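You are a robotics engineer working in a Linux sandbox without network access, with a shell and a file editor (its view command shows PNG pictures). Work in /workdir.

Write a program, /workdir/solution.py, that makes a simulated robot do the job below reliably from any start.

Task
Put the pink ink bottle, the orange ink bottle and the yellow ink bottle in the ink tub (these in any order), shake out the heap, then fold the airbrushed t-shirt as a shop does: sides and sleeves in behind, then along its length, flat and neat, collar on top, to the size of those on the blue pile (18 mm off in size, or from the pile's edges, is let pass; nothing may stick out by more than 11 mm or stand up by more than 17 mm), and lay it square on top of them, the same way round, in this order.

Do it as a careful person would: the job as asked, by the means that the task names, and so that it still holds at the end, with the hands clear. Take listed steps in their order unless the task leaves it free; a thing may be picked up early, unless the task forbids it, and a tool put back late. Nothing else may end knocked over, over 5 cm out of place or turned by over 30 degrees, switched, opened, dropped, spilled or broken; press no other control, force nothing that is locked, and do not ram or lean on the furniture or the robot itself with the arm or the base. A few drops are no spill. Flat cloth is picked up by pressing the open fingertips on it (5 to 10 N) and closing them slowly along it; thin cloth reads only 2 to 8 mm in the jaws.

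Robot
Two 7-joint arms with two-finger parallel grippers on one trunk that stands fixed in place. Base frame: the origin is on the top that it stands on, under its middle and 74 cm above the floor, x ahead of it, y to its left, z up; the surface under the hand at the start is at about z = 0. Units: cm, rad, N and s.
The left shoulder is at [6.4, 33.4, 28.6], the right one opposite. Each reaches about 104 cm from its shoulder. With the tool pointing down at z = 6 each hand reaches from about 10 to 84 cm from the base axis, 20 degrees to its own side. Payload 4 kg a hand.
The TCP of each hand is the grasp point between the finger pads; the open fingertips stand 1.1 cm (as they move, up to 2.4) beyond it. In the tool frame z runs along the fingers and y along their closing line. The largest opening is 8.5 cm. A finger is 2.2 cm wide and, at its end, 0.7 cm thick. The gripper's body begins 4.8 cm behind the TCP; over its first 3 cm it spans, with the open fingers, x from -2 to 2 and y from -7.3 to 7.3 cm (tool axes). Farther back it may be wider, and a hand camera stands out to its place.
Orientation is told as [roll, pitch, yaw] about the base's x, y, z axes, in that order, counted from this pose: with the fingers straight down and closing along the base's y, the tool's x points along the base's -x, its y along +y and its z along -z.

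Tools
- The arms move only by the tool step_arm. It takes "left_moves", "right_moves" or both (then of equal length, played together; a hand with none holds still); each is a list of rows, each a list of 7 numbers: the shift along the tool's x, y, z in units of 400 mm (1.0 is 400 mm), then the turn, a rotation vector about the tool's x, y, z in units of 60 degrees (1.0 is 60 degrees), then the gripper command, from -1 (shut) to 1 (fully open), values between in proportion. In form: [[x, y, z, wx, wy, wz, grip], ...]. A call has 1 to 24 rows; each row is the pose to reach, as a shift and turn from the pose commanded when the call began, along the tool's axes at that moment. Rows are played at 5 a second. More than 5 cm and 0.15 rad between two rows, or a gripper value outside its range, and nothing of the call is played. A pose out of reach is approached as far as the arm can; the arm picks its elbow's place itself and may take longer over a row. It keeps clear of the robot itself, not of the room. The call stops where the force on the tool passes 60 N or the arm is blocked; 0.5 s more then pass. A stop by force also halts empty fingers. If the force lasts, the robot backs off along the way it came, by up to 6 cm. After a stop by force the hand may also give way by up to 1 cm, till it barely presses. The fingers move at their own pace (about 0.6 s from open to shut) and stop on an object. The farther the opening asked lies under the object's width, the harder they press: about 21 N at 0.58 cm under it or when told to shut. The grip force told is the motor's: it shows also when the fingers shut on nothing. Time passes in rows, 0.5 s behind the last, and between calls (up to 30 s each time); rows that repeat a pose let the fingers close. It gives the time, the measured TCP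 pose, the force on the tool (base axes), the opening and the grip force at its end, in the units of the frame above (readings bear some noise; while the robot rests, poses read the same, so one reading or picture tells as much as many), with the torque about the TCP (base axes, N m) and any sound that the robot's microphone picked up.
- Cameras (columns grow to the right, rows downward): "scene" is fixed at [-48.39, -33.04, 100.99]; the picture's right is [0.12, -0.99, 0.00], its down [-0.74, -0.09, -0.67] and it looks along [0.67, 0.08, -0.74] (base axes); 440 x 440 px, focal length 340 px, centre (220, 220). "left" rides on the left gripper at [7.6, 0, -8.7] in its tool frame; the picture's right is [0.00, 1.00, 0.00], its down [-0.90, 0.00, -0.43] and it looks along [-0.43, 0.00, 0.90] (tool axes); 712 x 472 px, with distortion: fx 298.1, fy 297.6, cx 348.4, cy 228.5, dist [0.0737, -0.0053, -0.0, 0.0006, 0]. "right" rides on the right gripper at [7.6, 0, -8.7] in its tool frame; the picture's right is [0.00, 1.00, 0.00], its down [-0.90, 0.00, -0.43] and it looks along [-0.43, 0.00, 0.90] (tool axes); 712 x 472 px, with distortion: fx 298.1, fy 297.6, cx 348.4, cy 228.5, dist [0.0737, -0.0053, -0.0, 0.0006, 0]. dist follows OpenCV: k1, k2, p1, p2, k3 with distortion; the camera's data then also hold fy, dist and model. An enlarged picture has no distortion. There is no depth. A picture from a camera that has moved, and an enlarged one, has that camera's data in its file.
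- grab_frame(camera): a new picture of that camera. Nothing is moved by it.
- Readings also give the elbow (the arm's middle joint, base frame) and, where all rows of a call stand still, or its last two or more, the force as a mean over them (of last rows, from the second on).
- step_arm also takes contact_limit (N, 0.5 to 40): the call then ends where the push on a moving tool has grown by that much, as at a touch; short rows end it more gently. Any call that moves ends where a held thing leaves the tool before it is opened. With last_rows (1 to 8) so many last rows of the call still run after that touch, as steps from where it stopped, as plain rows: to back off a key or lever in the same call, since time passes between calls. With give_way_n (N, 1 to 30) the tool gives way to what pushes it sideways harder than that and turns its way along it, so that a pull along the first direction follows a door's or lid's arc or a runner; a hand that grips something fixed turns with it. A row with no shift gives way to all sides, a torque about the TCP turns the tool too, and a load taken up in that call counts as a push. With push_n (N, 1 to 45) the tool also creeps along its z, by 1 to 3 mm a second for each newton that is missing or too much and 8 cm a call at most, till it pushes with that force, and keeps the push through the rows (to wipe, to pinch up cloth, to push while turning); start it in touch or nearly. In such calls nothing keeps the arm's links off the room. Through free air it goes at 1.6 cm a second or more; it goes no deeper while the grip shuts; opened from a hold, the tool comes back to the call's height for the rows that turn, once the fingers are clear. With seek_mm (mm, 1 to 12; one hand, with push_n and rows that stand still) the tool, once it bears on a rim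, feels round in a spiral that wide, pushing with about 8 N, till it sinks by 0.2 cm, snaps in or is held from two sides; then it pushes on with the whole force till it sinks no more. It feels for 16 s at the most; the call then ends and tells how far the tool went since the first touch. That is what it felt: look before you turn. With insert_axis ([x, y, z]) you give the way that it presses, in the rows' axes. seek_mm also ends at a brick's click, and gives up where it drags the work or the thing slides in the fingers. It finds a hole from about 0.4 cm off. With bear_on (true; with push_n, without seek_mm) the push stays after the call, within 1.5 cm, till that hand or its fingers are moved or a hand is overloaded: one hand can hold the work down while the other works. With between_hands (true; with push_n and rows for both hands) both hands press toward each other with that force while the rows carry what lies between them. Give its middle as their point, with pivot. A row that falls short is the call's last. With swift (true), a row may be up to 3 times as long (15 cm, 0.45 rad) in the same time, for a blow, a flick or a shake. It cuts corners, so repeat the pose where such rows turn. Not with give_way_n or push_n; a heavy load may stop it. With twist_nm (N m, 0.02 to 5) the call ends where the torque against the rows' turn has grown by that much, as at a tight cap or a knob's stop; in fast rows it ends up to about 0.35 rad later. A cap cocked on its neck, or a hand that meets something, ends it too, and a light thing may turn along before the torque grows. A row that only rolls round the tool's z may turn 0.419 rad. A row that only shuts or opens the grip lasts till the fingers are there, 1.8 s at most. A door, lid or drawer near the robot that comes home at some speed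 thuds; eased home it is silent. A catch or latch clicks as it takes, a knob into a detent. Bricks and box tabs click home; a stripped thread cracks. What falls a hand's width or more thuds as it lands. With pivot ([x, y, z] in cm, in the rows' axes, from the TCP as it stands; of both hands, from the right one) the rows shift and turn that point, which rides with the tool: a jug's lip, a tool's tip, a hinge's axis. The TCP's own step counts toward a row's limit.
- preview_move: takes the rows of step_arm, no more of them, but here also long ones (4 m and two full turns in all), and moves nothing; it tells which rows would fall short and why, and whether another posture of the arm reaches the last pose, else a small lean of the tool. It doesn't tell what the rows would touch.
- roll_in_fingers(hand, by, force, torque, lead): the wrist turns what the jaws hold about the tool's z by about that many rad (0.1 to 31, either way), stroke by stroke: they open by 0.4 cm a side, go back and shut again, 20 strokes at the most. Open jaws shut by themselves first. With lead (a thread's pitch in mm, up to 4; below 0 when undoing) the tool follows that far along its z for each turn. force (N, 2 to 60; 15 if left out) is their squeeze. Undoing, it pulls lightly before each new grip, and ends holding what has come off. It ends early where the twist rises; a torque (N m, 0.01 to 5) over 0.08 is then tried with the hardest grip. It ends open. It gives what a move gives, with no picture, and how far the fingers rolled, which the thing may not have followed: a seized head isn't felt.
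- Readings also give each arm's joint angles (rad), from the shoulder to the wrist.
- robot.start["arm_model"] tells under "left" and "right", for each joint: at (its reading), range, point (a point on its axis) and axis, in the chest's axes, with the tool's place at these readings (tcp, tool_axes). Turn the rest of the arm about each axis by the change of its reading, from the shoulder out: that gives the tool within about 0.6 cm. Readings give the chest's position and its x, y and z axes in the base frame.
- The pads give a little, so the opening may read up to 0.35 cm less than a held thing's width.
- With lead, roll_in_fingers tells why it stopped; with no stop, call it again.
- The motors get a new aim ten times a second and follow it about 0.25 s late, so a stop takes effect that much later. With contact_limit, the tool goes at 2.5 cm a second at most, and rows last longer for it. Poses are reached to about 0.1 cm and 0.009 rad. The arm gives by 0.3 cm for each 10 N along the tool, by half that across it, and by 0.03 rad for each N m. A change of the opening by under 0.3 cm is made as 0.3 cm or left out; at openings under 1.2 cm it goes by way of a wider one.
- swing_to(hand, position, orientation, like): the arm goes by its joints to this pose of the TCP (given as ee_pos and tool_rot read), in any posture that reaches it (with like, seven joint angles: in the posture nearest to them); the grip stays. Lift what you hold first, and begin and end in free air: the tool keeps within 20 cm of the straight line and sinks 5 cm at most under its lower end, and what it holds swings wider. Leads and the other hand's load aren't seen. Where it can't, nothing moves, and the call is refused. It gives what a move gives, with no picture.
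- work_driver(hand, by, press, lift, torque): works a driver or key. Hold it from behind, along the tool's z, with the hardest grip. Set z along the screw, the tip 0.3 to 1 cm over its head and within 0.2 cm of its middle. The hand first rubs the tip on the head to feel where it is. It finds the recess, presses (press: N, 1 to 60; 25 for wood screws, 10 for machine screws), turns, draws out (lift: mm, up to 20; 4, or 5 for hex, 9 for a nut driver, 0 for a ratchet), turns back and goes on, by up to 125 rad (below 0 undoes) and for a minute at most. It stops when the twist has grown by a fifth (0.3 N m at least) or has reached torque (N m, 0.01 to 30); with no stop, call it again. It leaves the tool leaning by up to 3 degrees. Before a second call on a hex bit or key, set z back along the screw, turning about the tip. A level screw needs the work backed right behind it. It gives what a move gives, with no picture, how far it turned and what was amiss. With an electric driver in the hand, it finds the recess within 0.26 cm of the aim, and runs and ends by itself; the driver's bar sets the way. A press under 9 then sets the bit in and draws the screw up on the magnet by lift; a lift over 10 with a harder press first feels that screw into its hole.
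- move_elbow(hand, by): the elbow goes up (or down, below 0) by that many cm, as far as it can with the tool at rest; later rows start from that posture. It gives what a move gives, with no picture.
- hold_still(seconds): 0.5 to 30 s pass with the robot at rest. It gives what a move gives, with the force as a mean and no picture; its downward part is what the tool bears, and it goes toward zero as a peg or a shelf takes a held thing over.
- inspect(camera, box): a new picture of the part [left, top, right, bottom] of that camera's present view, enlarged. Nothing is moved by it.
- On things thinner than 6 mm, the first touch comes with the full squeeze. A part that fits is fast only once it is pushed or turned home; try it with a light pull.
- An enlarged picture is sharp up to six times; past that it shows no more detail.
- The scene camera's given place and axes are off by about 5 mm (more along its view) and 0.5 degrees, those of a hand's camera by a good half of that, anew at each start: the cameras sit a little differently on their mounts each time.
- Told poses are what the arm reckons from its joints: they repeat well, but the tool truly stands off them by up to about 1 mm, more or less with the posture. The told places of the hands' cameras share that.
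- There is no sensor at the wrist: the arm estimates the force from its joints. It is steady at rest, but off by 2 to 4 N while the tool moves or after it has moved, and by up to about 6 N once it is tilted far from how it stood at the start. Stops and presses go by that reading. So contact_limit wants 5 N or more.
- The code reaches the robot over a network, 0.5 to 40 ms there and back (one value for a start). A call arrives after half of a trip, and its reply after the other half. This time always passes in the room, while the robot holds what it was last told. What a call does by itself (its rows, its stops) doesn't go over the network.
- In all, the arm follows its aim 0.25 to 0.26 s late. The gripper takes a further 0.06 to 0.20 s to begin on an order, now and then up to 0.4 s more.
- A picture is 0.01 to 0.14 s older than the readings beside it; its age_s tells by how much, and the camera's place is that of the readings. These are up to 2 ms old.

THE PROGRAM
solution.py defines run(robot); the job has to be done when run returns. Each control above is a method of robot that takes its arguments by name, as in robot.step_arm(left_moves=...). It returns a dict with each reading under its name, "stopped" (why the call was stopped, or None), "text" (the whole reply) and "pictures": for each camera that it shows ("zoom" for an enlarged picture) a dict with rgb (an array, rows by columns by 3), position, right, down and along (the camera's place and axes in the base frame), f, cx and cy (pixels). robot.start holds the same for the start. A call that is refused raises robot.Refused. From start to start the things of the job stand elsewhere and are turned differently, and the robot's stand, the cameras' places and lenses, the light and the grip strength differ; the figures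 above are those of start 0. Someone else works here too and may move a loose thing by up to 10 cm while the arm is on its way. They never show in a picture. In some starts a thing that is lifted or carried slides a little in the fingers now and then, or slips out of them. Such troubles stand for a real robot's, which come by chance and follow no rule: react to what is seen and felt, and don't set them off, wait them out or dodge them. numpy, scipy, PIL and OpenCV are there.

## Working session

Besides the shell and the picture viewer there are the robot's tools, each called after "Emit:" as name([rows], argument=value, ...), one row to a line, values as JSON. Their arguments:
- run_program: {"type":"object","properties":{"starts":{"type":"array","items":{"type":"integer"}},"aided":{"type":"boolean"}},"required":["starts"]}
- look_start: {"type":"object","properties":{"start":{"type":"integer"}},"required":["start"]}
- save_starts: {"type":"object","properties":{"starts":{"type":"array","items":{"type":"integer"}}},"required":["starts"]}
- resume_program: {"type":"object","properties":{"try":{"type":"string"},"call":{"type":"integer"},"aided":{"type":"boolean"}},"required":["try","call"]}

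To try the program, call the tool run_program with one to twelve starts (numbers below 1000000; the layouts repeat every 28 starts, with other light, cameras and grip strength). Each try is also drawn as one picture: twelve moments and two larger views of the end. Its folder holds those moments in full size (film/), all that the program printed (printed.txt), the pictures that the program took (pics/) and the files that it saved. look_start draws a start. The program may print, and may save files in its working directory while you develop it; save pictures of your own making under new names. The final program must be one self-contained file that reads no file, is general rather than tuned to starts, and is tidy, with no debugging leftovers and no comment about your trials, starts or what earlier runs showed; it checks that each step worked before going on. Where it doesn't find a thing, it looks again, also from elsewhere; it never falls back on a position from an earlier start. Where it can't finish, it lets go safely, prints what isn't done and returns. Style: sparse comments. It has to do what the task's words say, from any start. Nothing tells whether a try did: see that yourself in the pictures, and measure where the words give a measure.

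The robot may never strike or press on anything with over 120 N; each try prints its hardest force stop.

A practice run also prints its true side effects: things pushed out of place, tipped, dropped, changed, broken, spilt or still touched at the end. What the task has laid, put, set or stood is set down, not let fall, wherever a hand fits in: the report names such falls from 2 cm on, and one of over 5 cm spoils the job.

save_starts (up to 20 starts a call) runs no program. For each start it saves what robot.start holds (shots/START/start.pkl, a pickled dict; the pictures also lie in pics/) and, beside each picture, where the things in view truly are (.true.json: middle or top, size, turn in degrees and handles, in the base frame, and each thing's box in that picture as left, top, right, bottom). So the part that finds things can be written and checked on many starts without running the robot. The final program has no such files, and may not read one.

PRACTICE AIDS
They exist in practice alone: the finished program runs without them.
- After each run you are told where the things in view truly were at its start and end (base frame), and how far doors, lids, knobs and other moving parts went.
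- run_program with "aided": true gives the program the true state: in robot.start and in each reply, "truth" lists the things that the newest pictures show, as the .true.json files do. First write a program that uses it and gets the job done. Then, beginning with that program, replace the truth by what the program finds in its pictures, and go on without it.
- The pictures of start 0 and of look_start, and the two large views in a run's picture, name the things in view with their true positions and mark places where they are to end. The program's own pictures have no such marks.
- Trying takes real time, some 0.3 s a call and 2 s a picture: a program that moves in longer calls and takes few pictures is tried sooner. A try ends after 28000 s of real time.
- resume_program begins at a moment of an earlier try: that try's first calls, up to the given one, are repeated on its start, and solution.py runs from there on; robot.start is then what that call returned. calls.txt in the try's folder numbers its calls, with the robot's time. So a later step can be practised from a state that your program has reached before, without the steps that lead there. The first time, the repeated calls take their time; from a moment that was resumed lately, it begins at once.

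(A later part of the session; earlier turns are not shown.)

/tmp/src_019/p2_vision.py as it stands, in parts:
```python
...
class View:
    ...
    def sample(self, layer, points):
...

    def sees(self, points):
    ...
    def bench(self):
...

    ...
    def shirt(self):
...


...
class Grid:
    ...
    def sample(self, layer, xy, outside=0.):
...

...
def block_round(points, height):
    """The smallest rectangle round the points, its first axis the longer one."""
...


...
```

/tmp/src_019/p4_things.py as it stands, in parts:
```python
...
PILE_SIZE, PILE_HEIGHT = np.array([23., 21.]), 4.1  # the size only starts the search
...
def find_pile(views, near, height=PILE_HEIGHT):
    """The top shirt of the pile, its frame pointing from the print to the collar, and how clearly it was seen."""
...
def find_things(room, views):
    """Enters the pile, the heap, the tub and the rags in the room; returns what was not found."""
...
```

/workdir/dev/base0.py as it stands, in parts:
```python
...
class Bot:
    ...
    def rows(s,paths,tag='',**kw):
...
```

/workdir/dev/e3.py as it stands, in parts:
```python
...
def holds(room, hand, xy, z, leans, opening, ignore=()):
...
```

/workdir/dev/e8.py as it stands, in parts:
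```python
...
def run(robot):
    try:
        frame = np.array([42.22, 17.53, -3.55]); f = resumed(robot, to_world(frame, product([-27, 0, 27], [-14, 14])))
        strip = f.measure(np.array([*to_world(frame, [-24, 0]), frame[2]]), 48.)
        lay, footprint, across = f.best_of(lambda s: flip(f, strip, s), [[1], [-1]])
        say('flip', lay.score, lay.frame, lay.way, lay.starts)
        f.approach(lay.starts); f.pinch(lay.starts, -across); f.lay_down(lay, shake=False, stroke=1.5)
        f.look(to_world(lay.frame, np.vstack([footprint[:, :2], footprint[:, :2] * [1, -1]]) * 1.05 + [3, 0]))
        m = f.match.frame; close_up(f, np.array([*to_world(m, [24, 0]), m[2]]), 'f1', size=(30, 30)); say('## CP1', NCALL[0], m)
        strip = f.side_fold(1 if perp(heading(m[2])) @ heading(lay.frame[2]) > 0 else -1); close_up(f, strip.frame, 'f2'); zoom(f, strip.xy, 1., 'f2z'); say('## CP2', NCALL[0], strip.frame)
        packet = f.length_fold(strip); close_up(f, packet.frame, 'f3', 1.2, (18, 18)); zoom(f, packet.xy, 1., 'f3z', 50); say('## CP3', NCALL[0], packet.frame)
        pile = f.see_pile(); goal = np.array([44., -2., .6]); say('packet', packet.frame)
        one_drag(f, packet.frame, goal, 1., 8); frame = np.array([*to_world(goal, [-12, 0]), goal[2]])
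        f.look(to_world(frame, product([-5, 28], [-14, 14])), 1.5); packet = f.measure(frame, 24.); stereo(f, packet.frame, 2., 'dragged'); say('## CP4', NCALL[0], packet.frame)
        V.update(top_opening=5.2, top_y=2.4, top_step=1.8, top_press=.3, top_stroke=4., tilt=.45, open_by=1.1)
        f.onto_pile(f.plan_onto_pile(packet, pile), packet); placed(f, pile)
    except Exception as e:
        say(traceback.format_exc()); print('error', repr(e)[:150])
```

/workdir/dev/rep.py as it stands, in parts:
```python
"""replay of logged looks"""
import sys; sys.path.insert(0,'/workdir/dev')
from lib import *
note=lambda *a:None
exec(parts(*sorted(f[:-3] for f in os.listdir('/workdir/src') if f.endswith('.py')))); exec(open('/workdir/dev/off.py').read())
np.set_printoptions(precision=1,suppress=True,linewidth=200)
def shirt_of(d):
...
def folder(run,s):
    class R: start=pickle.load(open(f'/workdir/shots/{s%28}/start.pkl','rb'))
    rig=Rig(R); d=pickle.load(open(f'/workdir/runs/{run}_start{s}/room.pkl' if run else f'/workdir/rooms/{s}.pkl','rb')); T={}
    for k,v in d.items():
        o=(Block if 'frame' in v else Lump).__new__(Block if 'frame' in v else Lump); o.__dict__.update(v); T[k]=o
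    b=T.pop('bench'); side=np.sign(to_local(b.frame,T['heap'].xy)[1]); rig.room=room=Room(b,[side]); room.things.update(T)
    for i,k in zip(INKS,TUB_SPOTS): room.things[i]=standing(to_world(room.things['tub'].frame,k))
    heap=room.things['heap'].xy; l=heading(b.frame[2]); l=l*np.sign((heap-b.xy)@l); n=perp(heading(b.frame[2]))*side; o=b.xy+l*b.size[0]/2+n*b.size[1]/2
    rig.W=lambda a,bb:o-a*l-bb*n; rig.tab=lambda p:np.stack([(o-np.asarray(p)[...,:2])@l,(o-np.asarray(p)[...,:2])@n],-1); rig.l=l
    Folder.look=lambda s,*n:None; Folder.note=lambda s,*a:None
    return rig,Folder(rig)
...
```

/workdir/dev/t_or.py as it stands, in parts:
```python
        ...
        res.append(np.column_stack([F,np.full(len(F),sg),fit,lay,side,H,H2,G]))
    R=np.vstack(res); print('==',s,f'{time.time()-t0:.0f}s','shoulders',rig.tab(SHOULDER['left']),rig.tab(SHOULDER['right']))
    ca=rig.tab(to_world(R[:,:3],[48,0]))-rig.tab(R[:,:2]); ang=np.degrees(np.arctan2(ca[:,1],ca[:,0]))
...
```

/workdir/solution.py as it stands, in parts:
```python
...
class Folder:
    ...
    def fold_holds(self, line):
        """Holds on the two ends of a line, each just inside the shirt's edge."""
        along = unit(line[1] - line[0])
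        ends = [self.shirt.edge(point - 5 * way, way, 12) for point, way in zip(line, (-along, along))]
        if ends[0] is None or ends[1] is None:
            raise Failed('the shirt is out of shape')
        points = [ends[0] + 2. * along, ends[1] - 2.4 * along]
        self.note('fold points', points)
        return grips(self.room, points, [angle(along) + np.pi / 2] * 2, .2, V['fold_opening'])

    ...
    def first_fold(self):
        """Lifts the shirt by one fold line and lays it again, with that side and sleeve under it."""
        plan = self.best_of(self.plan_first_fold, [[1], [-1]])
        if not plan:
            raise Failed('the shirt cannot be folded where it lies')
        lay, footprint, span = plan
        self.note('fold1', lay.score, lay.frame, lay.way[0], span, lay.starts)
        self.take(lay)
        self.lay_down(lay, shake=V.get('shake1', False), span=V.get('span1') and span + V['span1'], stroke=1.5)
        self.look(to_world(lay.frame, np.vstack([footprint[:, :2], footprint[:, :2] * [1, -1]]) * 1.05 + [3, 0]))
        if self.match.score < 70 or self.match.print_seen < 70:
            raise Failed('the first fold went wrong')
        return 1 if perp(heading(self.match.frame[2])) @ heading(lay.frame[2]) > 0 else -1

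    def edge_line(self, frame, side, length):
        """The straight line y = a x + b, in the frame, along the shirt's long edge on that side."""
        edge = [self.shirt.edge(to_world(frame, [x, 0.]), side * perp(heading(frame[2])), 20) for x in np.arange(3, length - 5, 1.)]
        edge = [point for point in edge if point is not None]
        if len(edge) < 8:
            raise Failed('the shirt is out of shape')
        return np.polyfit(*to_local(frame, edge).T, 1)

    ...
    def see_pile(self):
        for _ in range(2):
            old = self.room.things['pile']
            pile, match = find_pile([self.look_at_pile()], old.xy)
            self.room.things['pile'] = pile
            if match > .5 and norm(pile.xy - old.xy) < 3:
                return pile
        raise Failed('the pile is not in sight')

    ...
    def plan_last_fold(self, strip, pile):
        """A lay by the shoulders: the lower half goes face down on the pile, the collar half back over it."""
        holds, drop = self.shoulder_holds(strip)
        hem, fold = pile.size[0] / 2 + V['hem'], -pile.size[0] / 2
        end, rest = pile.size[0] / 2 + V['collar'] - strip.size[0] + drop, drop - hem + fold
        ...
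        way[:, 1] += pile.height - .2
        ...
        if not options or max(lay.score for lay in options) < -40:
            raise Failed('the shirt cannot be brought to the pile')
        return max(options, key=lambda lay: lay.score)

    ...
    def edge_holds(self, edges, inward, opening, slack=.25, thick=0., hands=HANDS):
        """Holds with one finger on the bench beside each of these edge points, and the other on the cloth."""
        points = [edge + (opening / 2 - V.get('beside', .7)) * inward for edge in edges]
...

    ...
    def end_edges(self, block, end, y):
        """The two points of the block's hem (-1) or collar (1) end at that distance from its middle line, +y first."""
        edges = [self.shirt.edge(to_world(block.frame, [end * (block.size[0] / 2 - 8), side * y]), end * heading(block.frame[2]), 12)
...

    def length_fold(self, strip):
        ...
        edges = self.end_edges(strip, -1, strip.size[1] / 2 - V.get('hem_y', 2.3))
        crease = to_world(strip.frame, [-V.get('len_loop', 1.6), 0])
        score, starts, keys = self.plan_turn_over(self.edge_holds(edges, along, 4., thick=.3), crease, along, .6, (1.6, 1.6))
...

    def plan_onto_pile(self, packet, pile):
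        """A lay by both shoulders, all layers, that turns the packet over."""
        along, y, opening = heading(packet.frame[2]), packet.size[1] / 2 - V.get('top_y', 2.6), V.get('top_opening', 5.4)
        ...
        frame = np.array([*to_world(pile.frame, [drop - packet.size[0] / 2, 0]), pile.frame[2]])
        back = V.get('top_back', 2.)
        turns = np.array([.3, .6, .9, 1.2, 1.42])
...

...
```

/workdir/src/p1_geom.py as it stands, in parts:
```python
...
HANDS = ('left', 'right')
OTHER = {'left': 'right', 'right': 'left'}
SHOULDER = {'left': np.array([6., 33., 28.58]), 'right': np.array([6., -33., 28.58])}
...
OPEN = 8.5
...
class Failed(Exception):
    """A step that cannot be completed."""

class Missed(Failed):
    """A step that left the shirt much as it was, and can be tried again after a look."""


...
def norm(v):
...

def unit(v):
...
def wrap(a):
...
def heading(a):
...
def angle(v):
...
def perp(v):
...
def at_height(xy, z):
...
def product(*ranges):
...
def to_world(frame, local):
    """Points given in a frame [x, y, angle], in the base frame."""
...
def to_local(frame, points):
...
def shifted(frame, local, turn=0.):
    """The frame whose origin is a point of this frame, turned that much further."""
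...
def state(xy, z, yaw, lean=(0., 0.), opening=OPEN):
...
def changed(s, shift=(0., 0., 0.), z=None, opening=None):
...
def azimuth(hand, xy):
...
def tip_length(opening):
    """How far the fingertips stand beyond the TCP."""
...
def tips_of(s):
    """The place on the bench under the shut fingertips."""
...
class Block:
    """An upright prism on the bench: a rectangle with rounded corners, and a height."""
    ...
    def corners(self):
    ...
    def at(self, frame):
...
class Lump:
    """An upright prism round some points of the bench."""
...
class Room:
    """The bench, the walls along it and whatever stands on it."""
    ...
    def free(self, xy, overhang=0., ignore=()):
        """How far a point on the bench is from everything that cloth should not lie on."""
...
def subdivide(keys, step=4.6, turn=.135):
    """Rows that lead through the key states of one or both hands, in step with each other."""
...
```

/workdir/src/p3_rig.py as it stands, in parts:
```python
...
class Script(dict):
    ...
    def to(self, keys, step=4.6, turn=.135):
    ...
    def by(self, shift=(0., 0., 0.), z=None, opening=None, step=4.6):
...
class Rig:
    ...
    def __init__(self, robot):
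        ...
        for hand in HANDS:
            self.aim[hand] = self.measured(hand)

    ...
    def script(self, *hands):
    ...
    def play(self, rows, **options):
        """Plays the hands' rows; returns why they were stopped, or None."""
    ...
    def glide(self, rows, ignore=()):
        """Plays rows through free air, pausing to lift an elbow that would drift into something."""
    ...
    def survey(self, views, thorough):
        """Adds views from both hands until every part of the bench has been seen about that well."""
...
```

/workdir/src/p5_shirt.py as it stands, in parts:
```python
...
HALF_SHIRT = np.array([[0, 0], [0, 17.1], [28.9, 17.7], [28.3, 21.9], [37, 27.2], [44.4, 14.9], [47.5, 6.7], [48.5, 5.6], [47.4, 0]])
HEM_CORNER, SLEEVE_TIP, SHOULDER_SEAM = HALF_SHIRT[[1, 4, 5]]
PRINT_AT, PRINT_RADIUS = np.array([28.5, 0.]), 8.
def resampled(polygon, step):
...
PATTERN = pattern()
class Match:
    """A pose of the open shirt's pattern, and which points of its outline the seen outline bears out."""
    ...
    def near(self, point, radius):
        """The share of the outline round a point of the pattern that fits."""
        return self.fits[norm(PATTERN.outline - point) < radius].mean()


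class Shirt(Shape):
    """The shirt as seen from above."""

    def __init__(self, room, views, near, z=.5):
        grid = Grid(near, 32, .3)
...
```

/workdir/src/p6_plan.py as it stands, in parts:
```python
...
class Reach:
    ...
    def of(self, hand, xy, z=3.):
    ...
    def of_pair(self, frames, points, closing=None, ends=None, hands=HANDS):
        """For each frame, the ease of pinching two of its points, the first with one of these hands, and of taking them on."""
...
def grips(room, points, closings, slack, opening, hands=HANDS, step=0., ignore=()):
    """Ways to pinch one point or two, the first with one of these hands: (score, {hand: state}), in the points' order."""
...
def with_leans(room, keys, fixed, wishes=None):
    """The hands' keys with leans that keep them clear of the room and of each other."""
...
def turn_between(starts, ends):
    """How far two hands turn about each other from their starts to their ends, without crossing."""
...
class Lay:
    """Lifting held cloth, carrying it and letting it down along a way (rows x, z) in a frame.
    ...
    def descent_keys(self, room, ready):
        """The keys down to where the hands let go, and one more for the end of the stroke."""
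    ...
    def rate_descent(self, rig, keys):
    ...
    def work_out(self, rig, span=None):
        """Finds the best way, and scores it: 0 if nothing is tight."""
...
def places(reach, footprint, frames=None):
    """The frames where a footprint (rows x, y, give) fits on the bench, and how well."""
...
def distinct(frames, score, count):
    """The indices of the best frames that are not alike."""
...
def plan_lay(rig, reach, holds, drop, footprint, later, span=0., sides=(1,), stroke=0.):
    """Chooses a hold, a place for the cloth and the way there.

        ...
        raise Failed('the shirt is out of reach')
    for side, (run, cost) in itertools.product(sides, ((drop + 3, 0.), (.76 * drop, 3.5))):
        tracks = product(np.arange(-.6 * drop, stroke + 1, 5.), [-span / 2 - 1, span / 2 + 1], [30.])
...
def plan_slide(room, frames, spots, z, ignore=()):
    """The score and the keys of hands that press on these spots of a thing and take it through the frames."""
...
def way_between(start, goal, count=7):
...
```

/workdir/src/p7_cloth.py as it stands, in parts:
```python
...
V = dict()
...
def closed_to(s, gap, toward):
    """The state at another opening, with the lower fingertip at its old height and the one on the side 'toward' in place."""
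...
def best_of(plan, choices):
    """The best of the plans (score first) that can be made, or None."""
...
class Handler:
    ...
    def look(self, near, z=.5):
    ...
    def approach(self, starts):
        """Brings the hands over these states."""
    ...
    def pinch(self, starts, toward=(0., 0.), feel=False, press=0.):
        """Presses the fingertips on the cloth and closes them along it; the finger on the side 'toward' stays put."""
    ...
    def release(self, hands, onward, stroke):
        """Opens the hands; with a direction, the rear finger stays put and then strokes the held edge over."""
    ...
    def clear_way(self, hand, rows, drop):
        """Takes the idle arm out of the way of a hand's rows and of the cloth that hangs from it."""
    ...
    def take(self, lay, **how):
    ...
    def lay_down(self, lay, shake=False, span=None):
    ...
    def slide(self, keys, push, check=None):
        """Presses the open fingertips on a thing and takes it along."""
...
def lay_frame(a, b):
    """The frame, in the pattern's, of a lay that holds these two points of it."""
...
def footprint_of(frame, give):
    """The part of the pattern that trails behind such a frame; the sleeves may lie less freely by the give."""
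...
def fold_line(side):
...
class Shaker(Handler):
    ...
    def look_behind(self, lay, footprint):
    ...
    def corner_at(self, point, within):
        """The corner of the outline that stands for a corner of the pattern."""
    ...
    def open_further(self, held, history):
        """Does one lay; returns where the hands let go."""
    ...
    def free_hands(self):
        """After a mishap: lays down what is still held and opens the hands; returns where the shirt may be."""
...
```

```bash
cd /workdir; python - <<'E'
def sub(f,a,b):
    s=open(f).read(); assert s.count(a)==1,(f,a,s.count(a)); open(f,'w').write(s.replace(a,b))
p='/workdir/src/p6_plan.py'
sub(p,"((drop + 3, 0.), (.76 * drop, 3.5))","((drop + 3, 0.), (.76 * drop, 9. if stroke else 3.5))")
sub('/workdir/src/p5_shirt.py','''        return self.fits[norm(PATTERN.outline - point) < radius].mean()
''','''        return self.fits[norm(PATTERN.outline - point) < radius].mean()

    def flat_side(self, side):
        """Whether that side lies out flat, from the hem corner by the sleeve to the shoulder."""
        parts = ((HEM_CORNER, 8, .55), ([16, 17.4], 8, .65), (SLEEVE_TIP, 8, .5), ([46, 10], 5, .5))
        return all(self.near(np.multiply(point, [1, side]), radius) > least for point, radius, least in parts)
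''')
E
cat > src/p8_fold.py <<'E'

# ---------------------------------------------------------------- folding

LENGTH = HALF_SHIRT[:, 0].max()
STROKE = 3.


class Folder(Shaker):
    """Folds the open shirt face down into a packet, and turns that over onto the pile."""

    def __init__(self, rig):
        super().__init__(rig)
        self.pile_hand = max(HANDS, key=lambda hand: self.reach.of(hand, self.room.things['pile'].corners()).min())
        self.home = self.see_pile()
        self.width = self.home.size[1] + V.get('width', -.9)
        self.work, self.hand_order = self.plan_work_place()
        self.strip_places = self.rate_strip_places()

    # ---- the sides

    def plan_crease(self, holds, mirror):
        """A lay by the two ends of a fold line, to where the other side can be folded in."""
        frame = lay_frame(*fold_line(1))
        footprint = footprint_of(frame, 0.)

        def later(frames, side):
            shirts = shifted(frames, to_local(frame, [-1.5 * np.cos(frame[2]), -1.5]) * [1, side], -side * frame[2])
            ease = self.reach.of_pair(shirts, np.array([[1.8, -16], [35.7, -25]]) * [1, side], np.pi / 2,
                                      np.array([[1.8, -4], [35.7, 6]]) * [1, side])
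            return np.minimum(ease, self.strip_outlook(shifted(shirts, [LENGTH / 2, 0])).max(1) + 2)

        span = norm(np.subtract(*holds[0][1].values())[:2]) if holds else 0.
        return plan_lay(self.rig, self.reach, holds, 38., footprint, later, span, (mirror,), 1.5), footprint

    def plan_first_fold(self, side):
        match = self.match
        if not (match.score > 88 and match.print_seen > 12 and self.shirt.area > .8 * PATTERN.area and match.flat_side(side)):
            raise Failed('the shirt is not open yet')
        along, line = heading(match.frame[2]), to_world(match.frame, fold_line(side))
        points = [self.edge(line[0] + 5 * along, -along) + 2 * along, self.edge(line[1] - 5 * along, along) - 2.4 * along]
        lay, footprint = self.plan_crease(grips(self.room, points, [match.frame[2] + np.pi / 2] * 2, .2, 4.), -side)
        return lay.score + 8 * match.near(SLEEVE_TIP * [1, side], 9), lay, footprint

    def shake_out(self, history):
        """Opens the shirt till it can be folded; returns the plan for the first fold."""
        held = []
        for _ in range(24):
            plan = history and best_of(self.plan_first_fold, [[1], [-1]])
            if plan:
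                return plan[1:]
            note('tick')
            try:
                held = self.open_further(held, history)
            except Failed as trouble:
                print('Looking at the shirt again:', trouble)
                self.look(self.free_hands())
                held = held if isinstance(trouble, Missed) else []
                history += [] if isinstance(trouble, Missed) else ['mishap']
        raise GiveUp('the shirt could not be shaken out')

    def edge(self, start, direction):
        point = self.shirt.edge(start, direction, 20)
        if point is None:
            raise Failed('the shirt is out of shape')
        return point

    def edge_line(self, frame, side, length):
        """The straight line y = a x + b, in the frame, along the shirt's long edge on that side."""
        edge = [self.shirt.edge(to_world(frame, [x, 0.]), side * perp(heading(frame[2])), 20) for x in np.arange(3, length - 5, 1.)]
        edge = [point for point in edge if point is not None]
        if len(edge) < 8:
            raise Failed('the shirt is out of shape')
        return np.polyfit(*to_local(frame, edge).T, 1)

    def edge_holds(self, edges, inward, opening, slack=.25, thick=0., hands=HANDS):
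        """Holds with one finger on the bench beside each of these edge points, and the other on the cloth."""
        points = [edge + (opening / 2 - .7) * inward for edge in edges]
        return grips(self.room, points, [angle(inward)] * 2, slack, opening, hands, thick)

    def first_fold(self, lay, footprint):
        """Hangs the shirt from one fold line and lays it face down, that side and sleeve on its back."""
        note('fold1', lay.score, lay.frame, lay.way[0], lay.starts)
        self.take(lay)
        self.lay_down(lay, shake=V.get('shake1', True))
        self.look_behind(lay, footprint)

    def creased_side(self):
        """The side that has been folded in, the line along its crease, and whether the rest lies flat."""
        match = self.match
        if match.score < 68 or match.print_seen > 12:
            raise Failed('the first fold went wrong')
        side = min((1, -1), key=lambda side: match.near([16, 17.4 * side], 8))
        slope, offset = self.edge_line(match.frame, side, LENGTH)
        off = side * (offset + slope * np.array([2., 44.])) - self.width / 2
        note('crease', side, off, match.flat_side(-side), match.near([48, 0], 7), match.near([0, 0], 9), match.stray)
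        if np.abs(off).max() > 2.6:
            raise Failed('the first fold is crooked')
        flat = match.flat_side(-side) and match.near([48, 0], 7) > .55 and match.near([0, 0], 9) > .6 and match.stray < 10
        return side, np.array([*to_world(match.frame, [0, offset]), match.frame[2] + np.arctan(slope)]), flat

    def lay_again(self, side, crease):
        """Hangs the shirt from the ends of its crease and lays it anew."""
        outward = side * perp(heading(crease[2]))
        edges = [self.edge(to_world(crease, [x, -5 * side]), outward) for x in (2.2, 43.)]
        lay, footprint = self.plan_crease(self.edge_holds(edges, -outward, 4., thick=.2), side)
        note('again', lay.score, lay.frame, lay.way[0], lay.starts)
        self.take(lay, toward=-outward)
        self.lay_down(lay, shake=True)
        self.look_behind(lay, footprint)

    def plan_turn_over(self, holds, crease, inward, peak, rests):
        """The score, holds and keys that carry an edge over a crease (a point on it, and the way across it)."""
        options, turns = [], np.linspace(0, np.pi, 7)[1:]
        for score, starts in holds:
            keys = {}
            for (hand, s), rest in zip(starts.items(), rests):
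                shut = changed(closed_to(s, 0., inward), (0, 0, 1.3))
                radius = (crease - tips_of(shut)) @ inward
                keys[hand] = k = np.repeat(shut[None], len(turns) + 2, 0)
                k[1:, :2] += np.r_[radius * (1 - np.cos(turns)), 2 * radius + STROKE + 2][:, None] * inward
                k[1:, 2] = tip_length(0.) + rest + np.r_[peak * max(radius, 4.) * np.sin(turns), .3]
            keys = with_leans(self.room, keys, (0,))
            margin = self.rig.margin(subdivide(keys)).min()
            if margin > -.3:
                options.append((score + 2 * min(margin - 2, 0), starts, keys, inward))
        return max(options, key=lambda option: option[0], default=None)

    def turn_over(self, score, starts, keys, inward):
        note('turn over', score, starts, {hand: k[-2] for hand, k in keys.items()})
        self.approach(starts)
        self.pinch(starts, inward)
        self.rig.glide(self.rig.script(*starts).to({hand: k[1:-1] for hand, k in keys.items()}, 2.7))
        self.release(starts, inward, STROKE)

    def plan_side_fold(self, side, crease):
        along, inward = heading(crease[2]), side * perp(heading(crease[2]))
        hem = self.edge(to_world(self.match.frame, [6, -side * 13]), -along)
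        tip = self.corner_at(SLEEVE_TIP * [1, -side], 8.)[0]
        edges = [self.edge(point, -inward) for point in (hem + 1.8 * along, tip - 1.3 * along + 5 * inward)]
        return self.plan_turn_over(self.edge_holds(edges, inward, 3.6), crease[:2] - (self.width + .3) * inward, inward, .7, (1.1, 2.3))

    def fold_sides(self, lay, footprint):
        """Folds both sides and sleeves in behind; returns the strip."""
        self.first_fold(lay, footprint)
        for tries in range(4, -1, -1):
            side, crease, flat = self.creased_side()
            plan = self.plan_side_fold(side, crease) if flat else None
            note('tick')
            try:
                if plan and (plan[0] > -2 or tries < 3):
                    self.turn_over(*plan)
                    return self.see_folded(shifted(crease, [LENGTH / 2, -side * self.width / 2]), LENGTH)
                if tries:
                    self.lay_again(side, crease)
            except Missed as trouble:
                print('Looking at the shirt again:', trouble)
                self.look(self.free_hands())
        raise Failed('the sides could not be folded in')

    def see_folded(self, frame, length):
        """Finds the strip or the packet that lies about there, as a block that points to its collar."""
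        packet = length < .7 * LENGTH
        self.look(to_world(frame, product(np.array([-1, 0, 1]) * (length / 2 + 4), [-14, 14])), 1.5 if packet else .8)
        box = block_round(self.shirt.outline, 0.)
        frame = np.array([*box.xy, frame[2] + wrap(4 * (box.frame[2] - frame[2])) / 4])
        frame = shifted(frame, [-length / 2, 0])
        sides = np.array([self.edge_line(frame, side, length) for side in (1, -1)])
        slope, offset = sides.mean(0)
        frame = shifted(frame, [0, offset], np.arctan(slope))
        local = to_local(frame, self.shirt.outline)
        inner = local[np.abs(local[:, 1]) < 8, 0]
        foot, collar = np.median(inner[inner < length / 2]), np.percentile(inner[inner > length / 2], 85)
        block = Block(shifted(frame, [(foot + collar) / 2, 0]), [collar - foot, (sides[0] - sides[1]) @ [length / 2, 1]], 3.)
        note('measured', self, block, block.frame, block.size, 'taper', (sides[0] - sides[1])[0] * length, 'out', block.distance(self.shirt.outline).max())
        error = block.size - (self.home.size if packet else [LENGTH, self.width])
        if np.abs(error).max() > 2.4 or block.distance(self.shirt.outline).max() > 1.6:
            raise Failed('the fold is not neat')
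        return block

    # ---- the length

    def rate_packet_places(self, frames):
        """How well a packet could be taken by its collar edge from there, to be laid on the pile."""
        ease = self.reach.of_pair(frames, [[10, 8], [10, -8]], 0., hands=self.hand_order[1:])
        turn = np.abs(wrap(frames[:, 2] + np.pi - self.work.frame[2]))
        rim = to_world(frames[:, None], self.home.rim())
        lane = Lump(np.vstack([self.room.things['pile'].corners(), self.work.corners()]), 0.)
        ease = np.min([ease, lane.distance(rim).min(1), 2 * self.reach.free(to_world(frames, [13.5, 0]))], 0)
        return np.minimum(ease, 5) - 5 * np.maximum(turn - 1.6, 0)

    def rate_strip_places(self):
        """The best frames for a strip that is to be folded along its length, and their scores."""
        frames, fit = places(self.reach, at_height(Block([0, 0, 0], [LENGTH, self.width], 0).rim(), 1.))
        ease = np.minimum(self.reach.of_pair(frames, [[-23, 8.5], [-23, -8.5]], 0., [[26, 8.5], [26, -8.5]]), fit + 2)
        frames, ease = frames[ease > -3], np.minimum(ease[ease > -3], 5)
        ease += np.clip(self.rate_packet_places(shifted(frames, [LENGTH / 4, 0])) - 2, -5, 0) * .3
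        best = np.concatenate([np.flatnonzero(sector)[np.argsort(-ease[sector])[:60]]
                               for sector in np.arange(8)[:, None] == np.round(frames[:, 2] / (np.pi / 4)) % 8])
        return frames[best], ease[best]

    def strip_outlook(self, frames):
        """For strips in these frames, the score of sliding each to each of the good places."""
        goals, ease = self.strip_places
        offset = to_local(frames[:, None], goals)
        return ease - norm(offset * [.06, .15]) - 5 * np.abs(wrap(goals[:, 2] - frames[:, 2:]))

    def plan_move(self, block, goal, spots):
        """Slides the folded shirt to a frame, if the way there is free."""
        frames = way_between(block.frame, goal)
        gaps = self.reach.free(to_world(frames[:, None], block.rim()), 1.).min(1)
        score, keys = plan_slide(self.room, frames, spots, 1.2)
        if gaps.min() < min(gaps[[0, -1]].min(), 0) - .5 or score < -20:
            raise Failed('the shirt cannot be slid there')
        return min(score - 3, 0), keys

    def plan_strip_move(self, strip, goal, score):
        ease, keys = self.plan_move(strip, goal, [[-14, 0], [14, 0]])
        return score + .5 * ease, keys, goal

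    def end_edges(self, block, end, y):
        """The two points of the block's hem (-1) or collar (1) end at that distance from its middle line, +y first."""
        return [self.edge(to_world(block.frame, [end * (block.size[0] / 2 - 8), side * y]), end * heading(block.frame[2]))
                for side in (1, -1)]

    def fold_length(self, strip):
        """Turns the hem over onto the shoulders; returns the packet."""
        moved = 0
        for _ in range(5):
            along, edges = heading(strip.frame[2]), self.end_edges(strip, -1, strip.size[1] / 2 - 2.3)
            crease = to_world(strip.frame, [-V.get('len_loop', .9), 0])
            plan = self.plan_turn_over(self.edge_holds(edges, along, 4., thick=.3), crease, along, .6, (1.6, 1.6))
            move, frame = None, strip.frame
            note('length plan', plan and plan[0])
            if moved < 2 and (not plan or plan[0] < V.get('len_need', 0.) - 4 * moved):
                outlook, goals = self.strip_outlook(frame[None])[0], self.strip_places[0]
                move = best_of(self.plan_strip_move, [(strip, goals[i], outlook[i]) for i in distinct(goals, outlook, 12)])
            note('tick')
            try:
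                if move and (not plan or move[0] > plan[0] - 2):
                    note('strip move', move[0], frame, move[2], {hand: k[0] for hand, k in move[1].items()})
                    self.slide(move[1], V.get('strip_push', 7.), self.check_unmoved)
                    moved, frame = moved + 1, move[2]
                elif plan:
                    self.turn_over(*plan)
                    return self.see_folded(shifted(frame, [LENGTH / 4, 0]), LENGTH / 2)
                else:
                    break
            except Missed as trouble:
                print('Looking at the shirt again:', trouble)
                self.free_hands()
            strip = self.see_folded(frame, LENGTH)
        raise Failed('the shirt could not be folded along its length')

    # ---- onto the pile

    def view_pile(self):
        pile = self.room.things['pile']
        hands = [self.pile_hand] if self.reach.of(OTHER[self.pile_hand], pile.xy) < 3 else HANDS
        return self.rig.look(at_height(to_world(pile.frame, 15 * product([-1, 0, 1], [-1, 0, 1])), pile.height), hands)

    def see_pile(self, height=PILE_HEIGHT):
        views = []
        for _ in range(3):
            old, views = self.room.things['pile'], [self.view_pile()]
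            pile, match = find_pile(views, old.xy, height)
            note('pile', self, pile, match, views)
            if match > .4:
                self.room.things['pile'] = pile
                if norm(pile.xy - old.xy) < 4:
                    pile.views = views
                    return pile
            else:
                self.rig.survey(views, .55)
                found = Room(self.room.bench, self.room.walls)
                find_things(found, views)
                self.room.things['pile'] = found.things.get('pile', old)
        raise GiveUp('the pile is not in sight')

    def stacking_lay(self, starts, pile, drop, turn):
        """The lay that stands a hanging packet's fold on the pile's far edge and draws it over, taut."""
        back, turns = V.get('top_back', 2.), np.array([.3, .6, .9, 1.2, 1.42])
        way = np.column_stack([(drop + back) * (np.sin(turns) - 1), 3.2 + (drop - .5) * np.cos(turns)])
        way = np.vstack([[-drop - back, drop + 5], [-drop - back, drop + 2.8], way, [0, V.get('top_z', 3.8)]]) + [0, pile.height - .2]
        frame = shifted(pile.frame, [drop - pile.size[0] / 2 + V.get('top_shift', 0.), 0])
        return Lay(starts, frame, turn, drop + 2.4, way, V.get('tilt', .3), V.get('top_stroke', 4.))

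    def rate_work_place(self, goal, score):
        pile, options = self.room.things['pile'], []
        if norm(goal.xy - pile.xy) > 0:
            score += .5 * min(self.plan_pile_slide(pile, goal.frame)[0] - 3, 0) + .5 * self.plan_pushes(goal, pile.frame)[0]
        lay = self.stacking_lay({}, goal, 19., 0.)
        self.room.things['pile'] = goal
        for hands in (HANDS, HANDS[::-1]):
            ready = {}
            for hand, side in zip(hands, (1, -1)):
                xy = to_world(lay.frame, [lay.way[0, 0], 8 * side])
                yaw = azimuth(hand, xy) + wrap(goal.frame[2] + side * np.pi / 2 - azimuth(hand, xy))
                ready[hand] = state(xy, lay.way[0, 1], yaw, opening=0.)[None]
            ready = {hand: k[0] for hand, k in with_leans(self.room, ready, ()).items()}
            options.append((score + lay.rate_descent(self.rig, lay.descent_keys(self.room, ready)), goal, hands))
        self.room.things['pile'] = pile
        return max(options, key=lambda option: option[0])

    def plan_work_place(self):
        """Where the pile has to stand for both hands to reach over it, and which of them goes to its +y and -y."""
        pile = self.room.things['pile']
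        frames = np.vstack([pile.frame, at_height(self.reach.spots, pile.frame[2])])
        distance = norm(frames[:, :2] - pile.xy)
        fit = self.room.free(to_world(frames[:, None], pile.rim()), ignore=('pile',)).min(1)
        score = np.where(distance > 0, np.minimum(fit - 4, 0) - 99 * (fit < 2) - .025 * distance - 1.5, 0.)
        ease = np.minimum(self.reach.of_pair(frames, [[-14, 8], [-14, -8]], None, [[12, 8], [12, -8]]), 5)
        plan = best_of(self.rate_work_place, [(pile.at(frames[i]), score[i]) for i in [0, *distinct(frames, score + ease, 14)]])
        if not plan or plan[0] < -40:
            raise GiveUp('there is no place where both hands reach over the pile')
        note('work place', plan[0], plan[1].frame, plan[2])
        return plan[1:]

    def plan_pile_slide(self, pile, goal):
        frames = way_between(pile.frame, [*goal[:2], pile.frame[2]])
        gaps = self.room.free(to_world(frames[:, None], pile.rim()), ignore=('pile',)).min(1)
        score, keys = plan_slide(self.room, frames, [[0, 0]], pile.height + .4, ('pile',))
        if gaps.min() < min(gaps[0], 1.5) or score < -20:
            raise Failed('the pile cannot be slid there')
        return score, keys

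    def plan_push(self, pile, shift):
        """The score and the keys of the hand that best pushes the pile that far by the foot of one of its sides."""
        way, frames = unit(shift), way_between(pile.frame, pile.frame + [*shift, 0])
        gaps = self.room.free(to_world(frames[:, None], pile.rim()), ignore=('pile',)).min(1)
        if gaps.min() < min(gaps[[0, -1]].min(), 1.) - .3 or gaps[-1] < -1.5:
            return -99., None
        face = pile.xy - way * (np.abs(to_local([0, 0, pile.frame[2]], way)) @ pile.size / 2 + 1)
        tips, options = np.linspace(face - 3.5 * way, face + shift, 6), []
        for hand, flip, tilt in itertools.product(HANDS, (0, np.pi), (.15, .3, .45, .6, .75)):
            yaw, tip = azimuth(hand, tips[3]) + wrap(angle(way) + flip - azimuth(hand, tips[3])), tip_length(OPEN)
            keys = state(tips - tip * np.sin(tilt) * way, .7 + tip * np.cos(tilt) + .9 * np.sin(tilt), yaw, tilt * way)
            margin = self.room.margin(hand, np.vstack([keys, changed(keys[[0, -1]], (0, 0, 9))]), ignore=('pile',)).min()
            options.append((min(margin - 3, 0) - 99 * (margin < 0) - 4 * abs(tilt - .45), {hand: keys}))
        return max(options, key=lambda option: option[0])

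    def plan_pushes(self, pile, goal):
        """The best way back by pushes along the goal's axes: its score, and the shift and keys of its first push."""
        parts = np.diag(-to_local(goal, pile.xy)) @ np.array([heading(goal[2]), perp(heading(goal[2]))])
        options = []
        for (one, two), share in itertools.product((parts, parts[::-1]), (1, .7, .4)):
            legs = [leg for leg in (share * one, two, (1 - share) * one) if norm(leg) > 1.4]
            plans = [self.plan_push(pile.at(pile.frame + [*sum(legs[:i], np.zeros(2)), 0]), leg) for i, leg in enumerate(legs)]
            if legs:
                options.append((min(score for score, _ in plans) - .5 * len(legs) + .01 * norm(legs[-1]), legs[0], plans[0][1]))
        best = max(options, key=lambda option: option[0])
        if best[0] < -40:
            raise Failed('the pile cannot be pushed back')
        return best

    def plan_onto_pile(self, packet, pile, seen=True):
        """A lay by both shoulders, all layers, that turns the packet over."""
        along, y, opening = heading(packet.frame[2]), packet.size[1] / 2 - V.get('top_y', 2.8), V.get('top_opening', 5.6)
        edges = self.end_edges(packet, 1, y) if seen else to_world(packet.frame, product([packet.size[0] / 2 - .5], [y, -y]))
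        drop = to_local(packet.frame, edges)[:, 0].mean() + packet.size[0] / 2 - opening + .7
        options, old = [], self.room.things['pile']
        self.room.things['pile'] = pile
        for score, starts in self.edge_holds(edges, -along, opening, .3, V.get('top_step', 1.8), self.hand_order[1:]):
            ends = {hand: to_world(pile.frame, [0, side * y]) for hand, side in zip(starts, (-1, 1))}
            lay = self.stacking_lay(starts, pile, drop, turn_between(starts, ends))
            options.append((score + lay.work_out(self.rig), lay))
        self.room.things['pile'] = old
        if not options or max(score for score, _ in options) < -40:
            raise Failed('the shirt cannot be brought to the pile')
        return max(options, key=lambda option: option[0])

    def plan_packet_move(self, packet, goal, cost):
        ease, keys = self.plan_move(packet, goal, [[0, 0]])
        return self.plan_onto_pile(packet.at(goal), self.work, False)[0] + .5 * ease - cost, keys, goal

    def stage(self, packet):
        """Slides the packet, if need be, to where both hands can take it and the pile can come by."""
        for _ in range(3):
            here = self.rate_packet_places(packet.frame[None])[0] > -1.5 and best_of(self.plan_onto_pile, [(packet, self.work)])
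            note('stage here', here and here[0])
            if here and here[0] > V.get('stage_need', 0.):
                break
            frames = self.reach.frames[norm(self.reach.frames[:, :2] - packet.xy) < 60]
            frames, fit = places(self.reach, at_height(packet.rim(), 0.), frames)
            cost = .04 * norm(frames[:, :2] - packet.xy) + .7 * np.abs(wrap(frames[:, 2] - packet.frame[2]))
            ease = self.rate_packet_places(frames)
            score = ease + np.minimum(fit - 2, 0) - cost - 99 * (ease < 0)
            move = best_of(self.plan_packet_move, [(packet, frames[i], cost[i]) for i in distinct(frames, score, 12)])
            if not move or here and move[0] < here[0] + 1:
                break
            note('packet move', move[0], packet.frame, move[2], move[1])
            frame = move[2]
            try:
                self.slide(move[1], 8., self.check_unmoved)
            except Missed:
                frame = packet.frame
            packet = self.see_folded(frame, LENGTH / 2)
        return packet

    def check_pile_unmoved(self, hand):
        pile = self.room.things['pile']
        view, rim = self.rig.view(hand), at_height(to_world(pile.frame, .6 * pile.rim()), pile.height)
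        if (view.sees(rim) & (view.sample(view.bench(), rim) > .5)).any():
            raise Missed('the pile has been moved')

    def bring_pile(self):
        """Draws the pile to the work place by its top."""
        pile, at_home = self.see_pile(), norm(self.room.things['pile'].xy - self.home.xy) < 12
        for _ in range(3):
            self.home = pile if at_home else self.home
            if norm(pile.xy - self.work.xy) < 2.5:
                break
            try:
                self.slide(self.plan_pile_slide(pile, self.work.frame)[1], 12., self.check_pile_unmoved)
                self.room.things['pile'], at_home = pile.at([*self.work.xy, pile.frame[2]]), False
            except Missed as trouble:
                print('Looking at the pile again:', trouble)
            pile = self.see_pile()
        return pile

    def return_pile(self, height):
        """Pushes the pile back to where it stood."""
        for _ in range(7):
            pile = self.see_pile(height)
            if np.abs(to_local(self.home.frame, pile.xy)).max() < 1.8:
                return
            _, shift, keys = self.plan_pushes(pile, self.home.frame)
            (hand, rows), = keys.items()
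            note('push', shift, hand, rows[0])
            self.approach({hand: rows[0]})
            self.clear_way(hand, rows, 0.)
            self.rig.play(self.rig.script(hand).to({hand: changed(rows[0], (0, 0, 2))}).to(keys, 1.6))
            self.room.things['pile'] = pile.at(pile.frame + [*shift, 0])
            self.rig.play(self.rig.script(hand).by(-2.5 * unit(shift)).by((0, 0, 10)))
        raise GiveUp('the pile is not back in its place')

    def stack(self, packet):
        """Turns the packet over onto the pile."""
        if norm(self.see_pile().xy - self.home.xy) > 2:
            self.work, self.hand_order = self.plan_work_place()
        packet = self.stage(packet)
        note('checkpoint staged', packet.frame)
        pile = self.bring_pile()
        for _ in range(3):
            score, lay = self.plan_onto_pile(packet, pile)
            note('onto', score, lay.frame, lay.turn, lay.drop, lay.starts)
            try:
                self.take(lay, toward=-heading(packet.frame[2]), press=V.get('top_press', .3))
                self.lay_down(lay)
                self.room.things['pile'] = Block(pile.frame, pile.size, pile.height + 3.5)
                return pile
            except Missed as trouble:
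                print('Looking at the shirt again:', trouble)
                self.free_hands()
                packet = self.see_folded(packet.frame, LENGTH / 2)
        raise Failed('the folded shirt could not be picked up')
E
python - <<'E'
def sub(f,a,b):
    s=open(f).read(); assert s.count(a)==1,(f,a,s.count(a)); open(f,'w').write(s.replace(a,b))
sub('/workdir/src/p1_geom.py','''class Missed(Failed):''','''class GiveUp(Exception):
    """The job cannot be finished."""


class Missed(Failed):''')
s=open('/workdir/dev/rep.py').read()
s=s.replace("Folder.look=lambda s,*n:None; Folder.note=lambda s,*a:None","Folder.look=lambda s,*n:None; Folder.see_pile=lambda s,*a:s.room.things['pile']")
s=s.replace("note=lambda *a:None\n","def note(*a):\n    if os.environ.get('N'): print('  note',*a)\n")
open('/workdir/dev/rep.py','w').write(s)
E
cat > dev/t_pipe.py <<'E'
import sys; sys.path.insert(0,'/workdir/dev')
from rep import *
def outline_of(poly,frame,printed=True):
    o=resampled(to_world(frame,poly),.5); return dict(outline=o,printed=to_world(frame,PRINT_AT+product(np.arange(-6,6,.3),np.arange(-6,6,.3))) if printed else np.zeros((0,2)))
FULL=np.vstack([HALF_SHIRT,HALF_SHIRT[-2:0:-1]*[1,-1]])
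def put(f,poly,frame,printed=False):
    f.shirt=shirt_of(outline_of(poly,frame,printed)); f.shirt.z=.5; f.match=Match(f.shirt,frame)
def rect(b): return np.array([[1,1],[-1,1],[-1,-1],[1,-1]])*b.size/2
for s in map(int,sys.argv[1:]):
    t0=time.time(); rig,f=folder(None,s); T=lambda fr:f'({rig.tab(fr)[0]:.0f},{rig.tab(fr)[1]:.0f},{np.degrees(angle(rig.tab(to_world(fr,[1,0]))-rig.tab(fr))):.0f})'
    print(f'== {s} init {time.time()-t0:.0f}s L',rig.tab(SHOULDER['left']),'R',rig.tab(SHOULDER['right']),'work',T(f.work.frame),f.hand_order,f'{f.rate_work_place(f.work,0)[0]:.1f}',flush=True)
    # open shirts: where a side lay would put them, both ways round
    for side in (1,-1):
        held=np.array([HEM_CORNER+[1.4,-1.4],SHOULDER_SEAM+[-2,-.6]]); F=lay_frame(*held); fp=footprint_of(F,4.)
        frames,base=places(f.reach,fp*[1,side,1]); e=f.reach.of_pair(frames,to_local(F,fold_line(-1))*[1,side],side*(np.pi/2-F[2]),to_local(F,held)*[1,side],hands=['left' if side>0 else 'right'])
        i=(np.minimum(e,5)+base).argmax(); S=shifted(frames[i],to_local(F,[0,0])*[1,side],-side*F[2]); put(f,FULL,S,True); t0=time.time(); out=f' open {T(S)}'
        try:
            sc,lay,fp=f.plan_first_fold(-side); m=side
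            F=lay_frame(*fold_line(1)); S=shifted(lay.frame,to_local(F,[0,-1.5])*[1,m],-m*F[2]); out+=f' fold1 {lay.score:.1f} {T(S)} run {-lay.way[0,0]:.0f}'
            half=FULL.copy(); half[:,1]=np.minimum(half[:,1]*m,10.8)*m; half=np.array([p for p,q in zip(half,FULL) if q[1]*m<18]); put(f,half,S)
            sd,cr,flat=f.creased_side(); p=f.plan_side_fold(sd,cr); out+=f' side {p and round(p[0],1)}'
            strip=Block(shifted(cr,[24.2,-sd*f.width/2]),[48.5,21.3],3)
            for k in range(2):
                put(f,rect(strip),strip.frame); al=heading(strip.frame[2]); p=f.plan_turn_over(f.edge_holds(f.end_edges(strip,-1,8.4),al,4.,thick=.3),to_world(strip.frame,[-.9,0]),al,.6,(1.6,1.6)); out+=f' len {p and round(p[0],1)}'
                if p and p[0]>0 or k: break
                ol,g=f.strip_outlook(strip.frame[None])[0],f.strip_places[0]; mv=best_of(f.plan_strip_move,[(strip,g[i],ol[i]) for i in distinct(g,ol,12)])
                if mv: out+=f' move {mv[0]:.1f} {T(strip.frame)}>{T(mv[2])}'; strip=strip.at(mv[2])
                else: out+=' nomove'
            pk=Block(shifted(strip.frame,[12.3,0]),[23.6,22],3); put(f,rect(pk),pk.frame); out+=f' packet {T(pk.frame)}'
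            f.slide=lambda *a:None
            def sf(fr,l):
                global out; b=pk.at(fr); put(f,rect(b),fr); out+=f'>{T(fr)}'; return b
            f.see_folded=sf; pk=f.stage(pk); sc,lay=f.plan_onto_pile(pk,f.work); out+=f' onto {sc:.1f} turn {lay.turn:.1f}'
        except Failed as e: out+=f' FAILED {e}'
        print(out,f'{time.time()-t0:.0f}s',flush=True)
E
(python dev/t_pipe.py 0 5 3 > /tmp/o1 2>&1 &  python dev/t_pipe.py 24 2 17 > /tmp/o2 2>&1; wait); cat /tmp/o1 /tmp/o2 | cut -c1-260
```

```text
== 0 init 21s L [126.  64.] R [60. 64.] work (50,36,-99) ('left', 'right') -2.1
 open (150,30,172) fold1 0.8 (149,24,180) run 41 side 4.2 len None move -5.2 (125,23,-180)>(108,34,180) len None packet (96,34,180)>(116,26,160) onto 2.3 turn -1.4 19s
 open (104,39,-12) fold1 6.1 (109,24,0) run 41 side 4.5 len None move -1.9 (133,23,-0)>(114,34,0) len 0.6 packet (126,34,0)>(120,24,70) onto 1.9 turn 0.2 23s
== 5 init 18s L [121.   68.8] R [55.  68.5] work (52,36,-94) ('left', 'right') -2.1
 open (148,30,172) fold1 5.6 (145,24,170) run 41 side 1.4 len None move -2.3 (121,28,170)>(98,34,170) len None packet (86,36,170)>(116,28,160) onto 2.2 turn -1.3 17s
 open (102,37,-12) fold1 3.5 (102,32,-10) run 41 side 5.4 len None move -3.2 (125,27,-10)>(96,34,-10) len 2.6 packet (108,32,-10)>(108,26,60) onto 2.0 turn 0.4 23s
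== 3 init 19s L [65. 31.] R [131.  31.] work (61,62,-98) ('right', 'left') -2.9
 open (110,58,2) fold1 1.0 (109,56,10) run 29 side 3.5 len 5.2 packet (145,63,10)>(135,56,100) onto 2.5 turn -0.3 17s
 open (157,58,178) fold1 -2.3 (154,62,180) run 29 side 0.3 len None nomove len None packet (118,62,180)>(123,62,110) onto 2.5 turn -0.5 18s
== 24 init 24s L [60.8 15.9] R [107.5  62.6] work (42,61,-81) ('right', 'left') -1.7
 open (32,53,12) fold1 1.3 (33,66,-10) run 41 side 2.1 len None move -1.5 (57,63,-10)>(56,63,-10) len None packet (68,60,-10)>(36,25,120) onto 2.6 turn -0.4 12s
 open (66,50,-152) fold1 8.5 (78,59,170) run 41 side 4.7 len 3.0 packet (43,65,170)>(68,59,90) onto 3.1 turn 0.2 10s
== 2 init 21s L [60.5 25.3] R [106.7  72.4] work (18,62,-97) ('right', 'left') -1.8
 open (31,61,-8) fold1 0.9 (32,66,0) run 41 side 2.4 len None move -2.9 (56,67,0)>(57,67,0) len None packet (69,67,0)>(61,63,70) onto 2.3 turn 0.2 13s
 open (63,60,-142) fold1 3.3 (79,66,180) run 41 side 0.8 len 1.5 packet (43,67,180)>(53,63,150) onto 2.1 turn -1.2 18s
Traceback (most recent call last):
  File "/workdir/dev/t_pipe.py", line 10, in <module>
    t0=time.time(); rig,f=folder(None,s); T=lambda fr:f'({rig.tab(fr)[0]:.0f},{rig.tab(fr)[1]:.0f},{np.degrees(angle(rig.tab(to_world(fr,[1,0]))-rig.tab(fr))):.0f})'
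                          ~~~~~~^^^^^^^^
  File "/workdir/dev/rep.py", line 24, in folder
    return rig,Folder(rig)
               ~~~~~~^^^^^
  File "<string>", line 1972, in __init__
  File "<string>", line 2270, in plan_work_place
rep.GiveUp: there is no place where both hands reach over the pile
```

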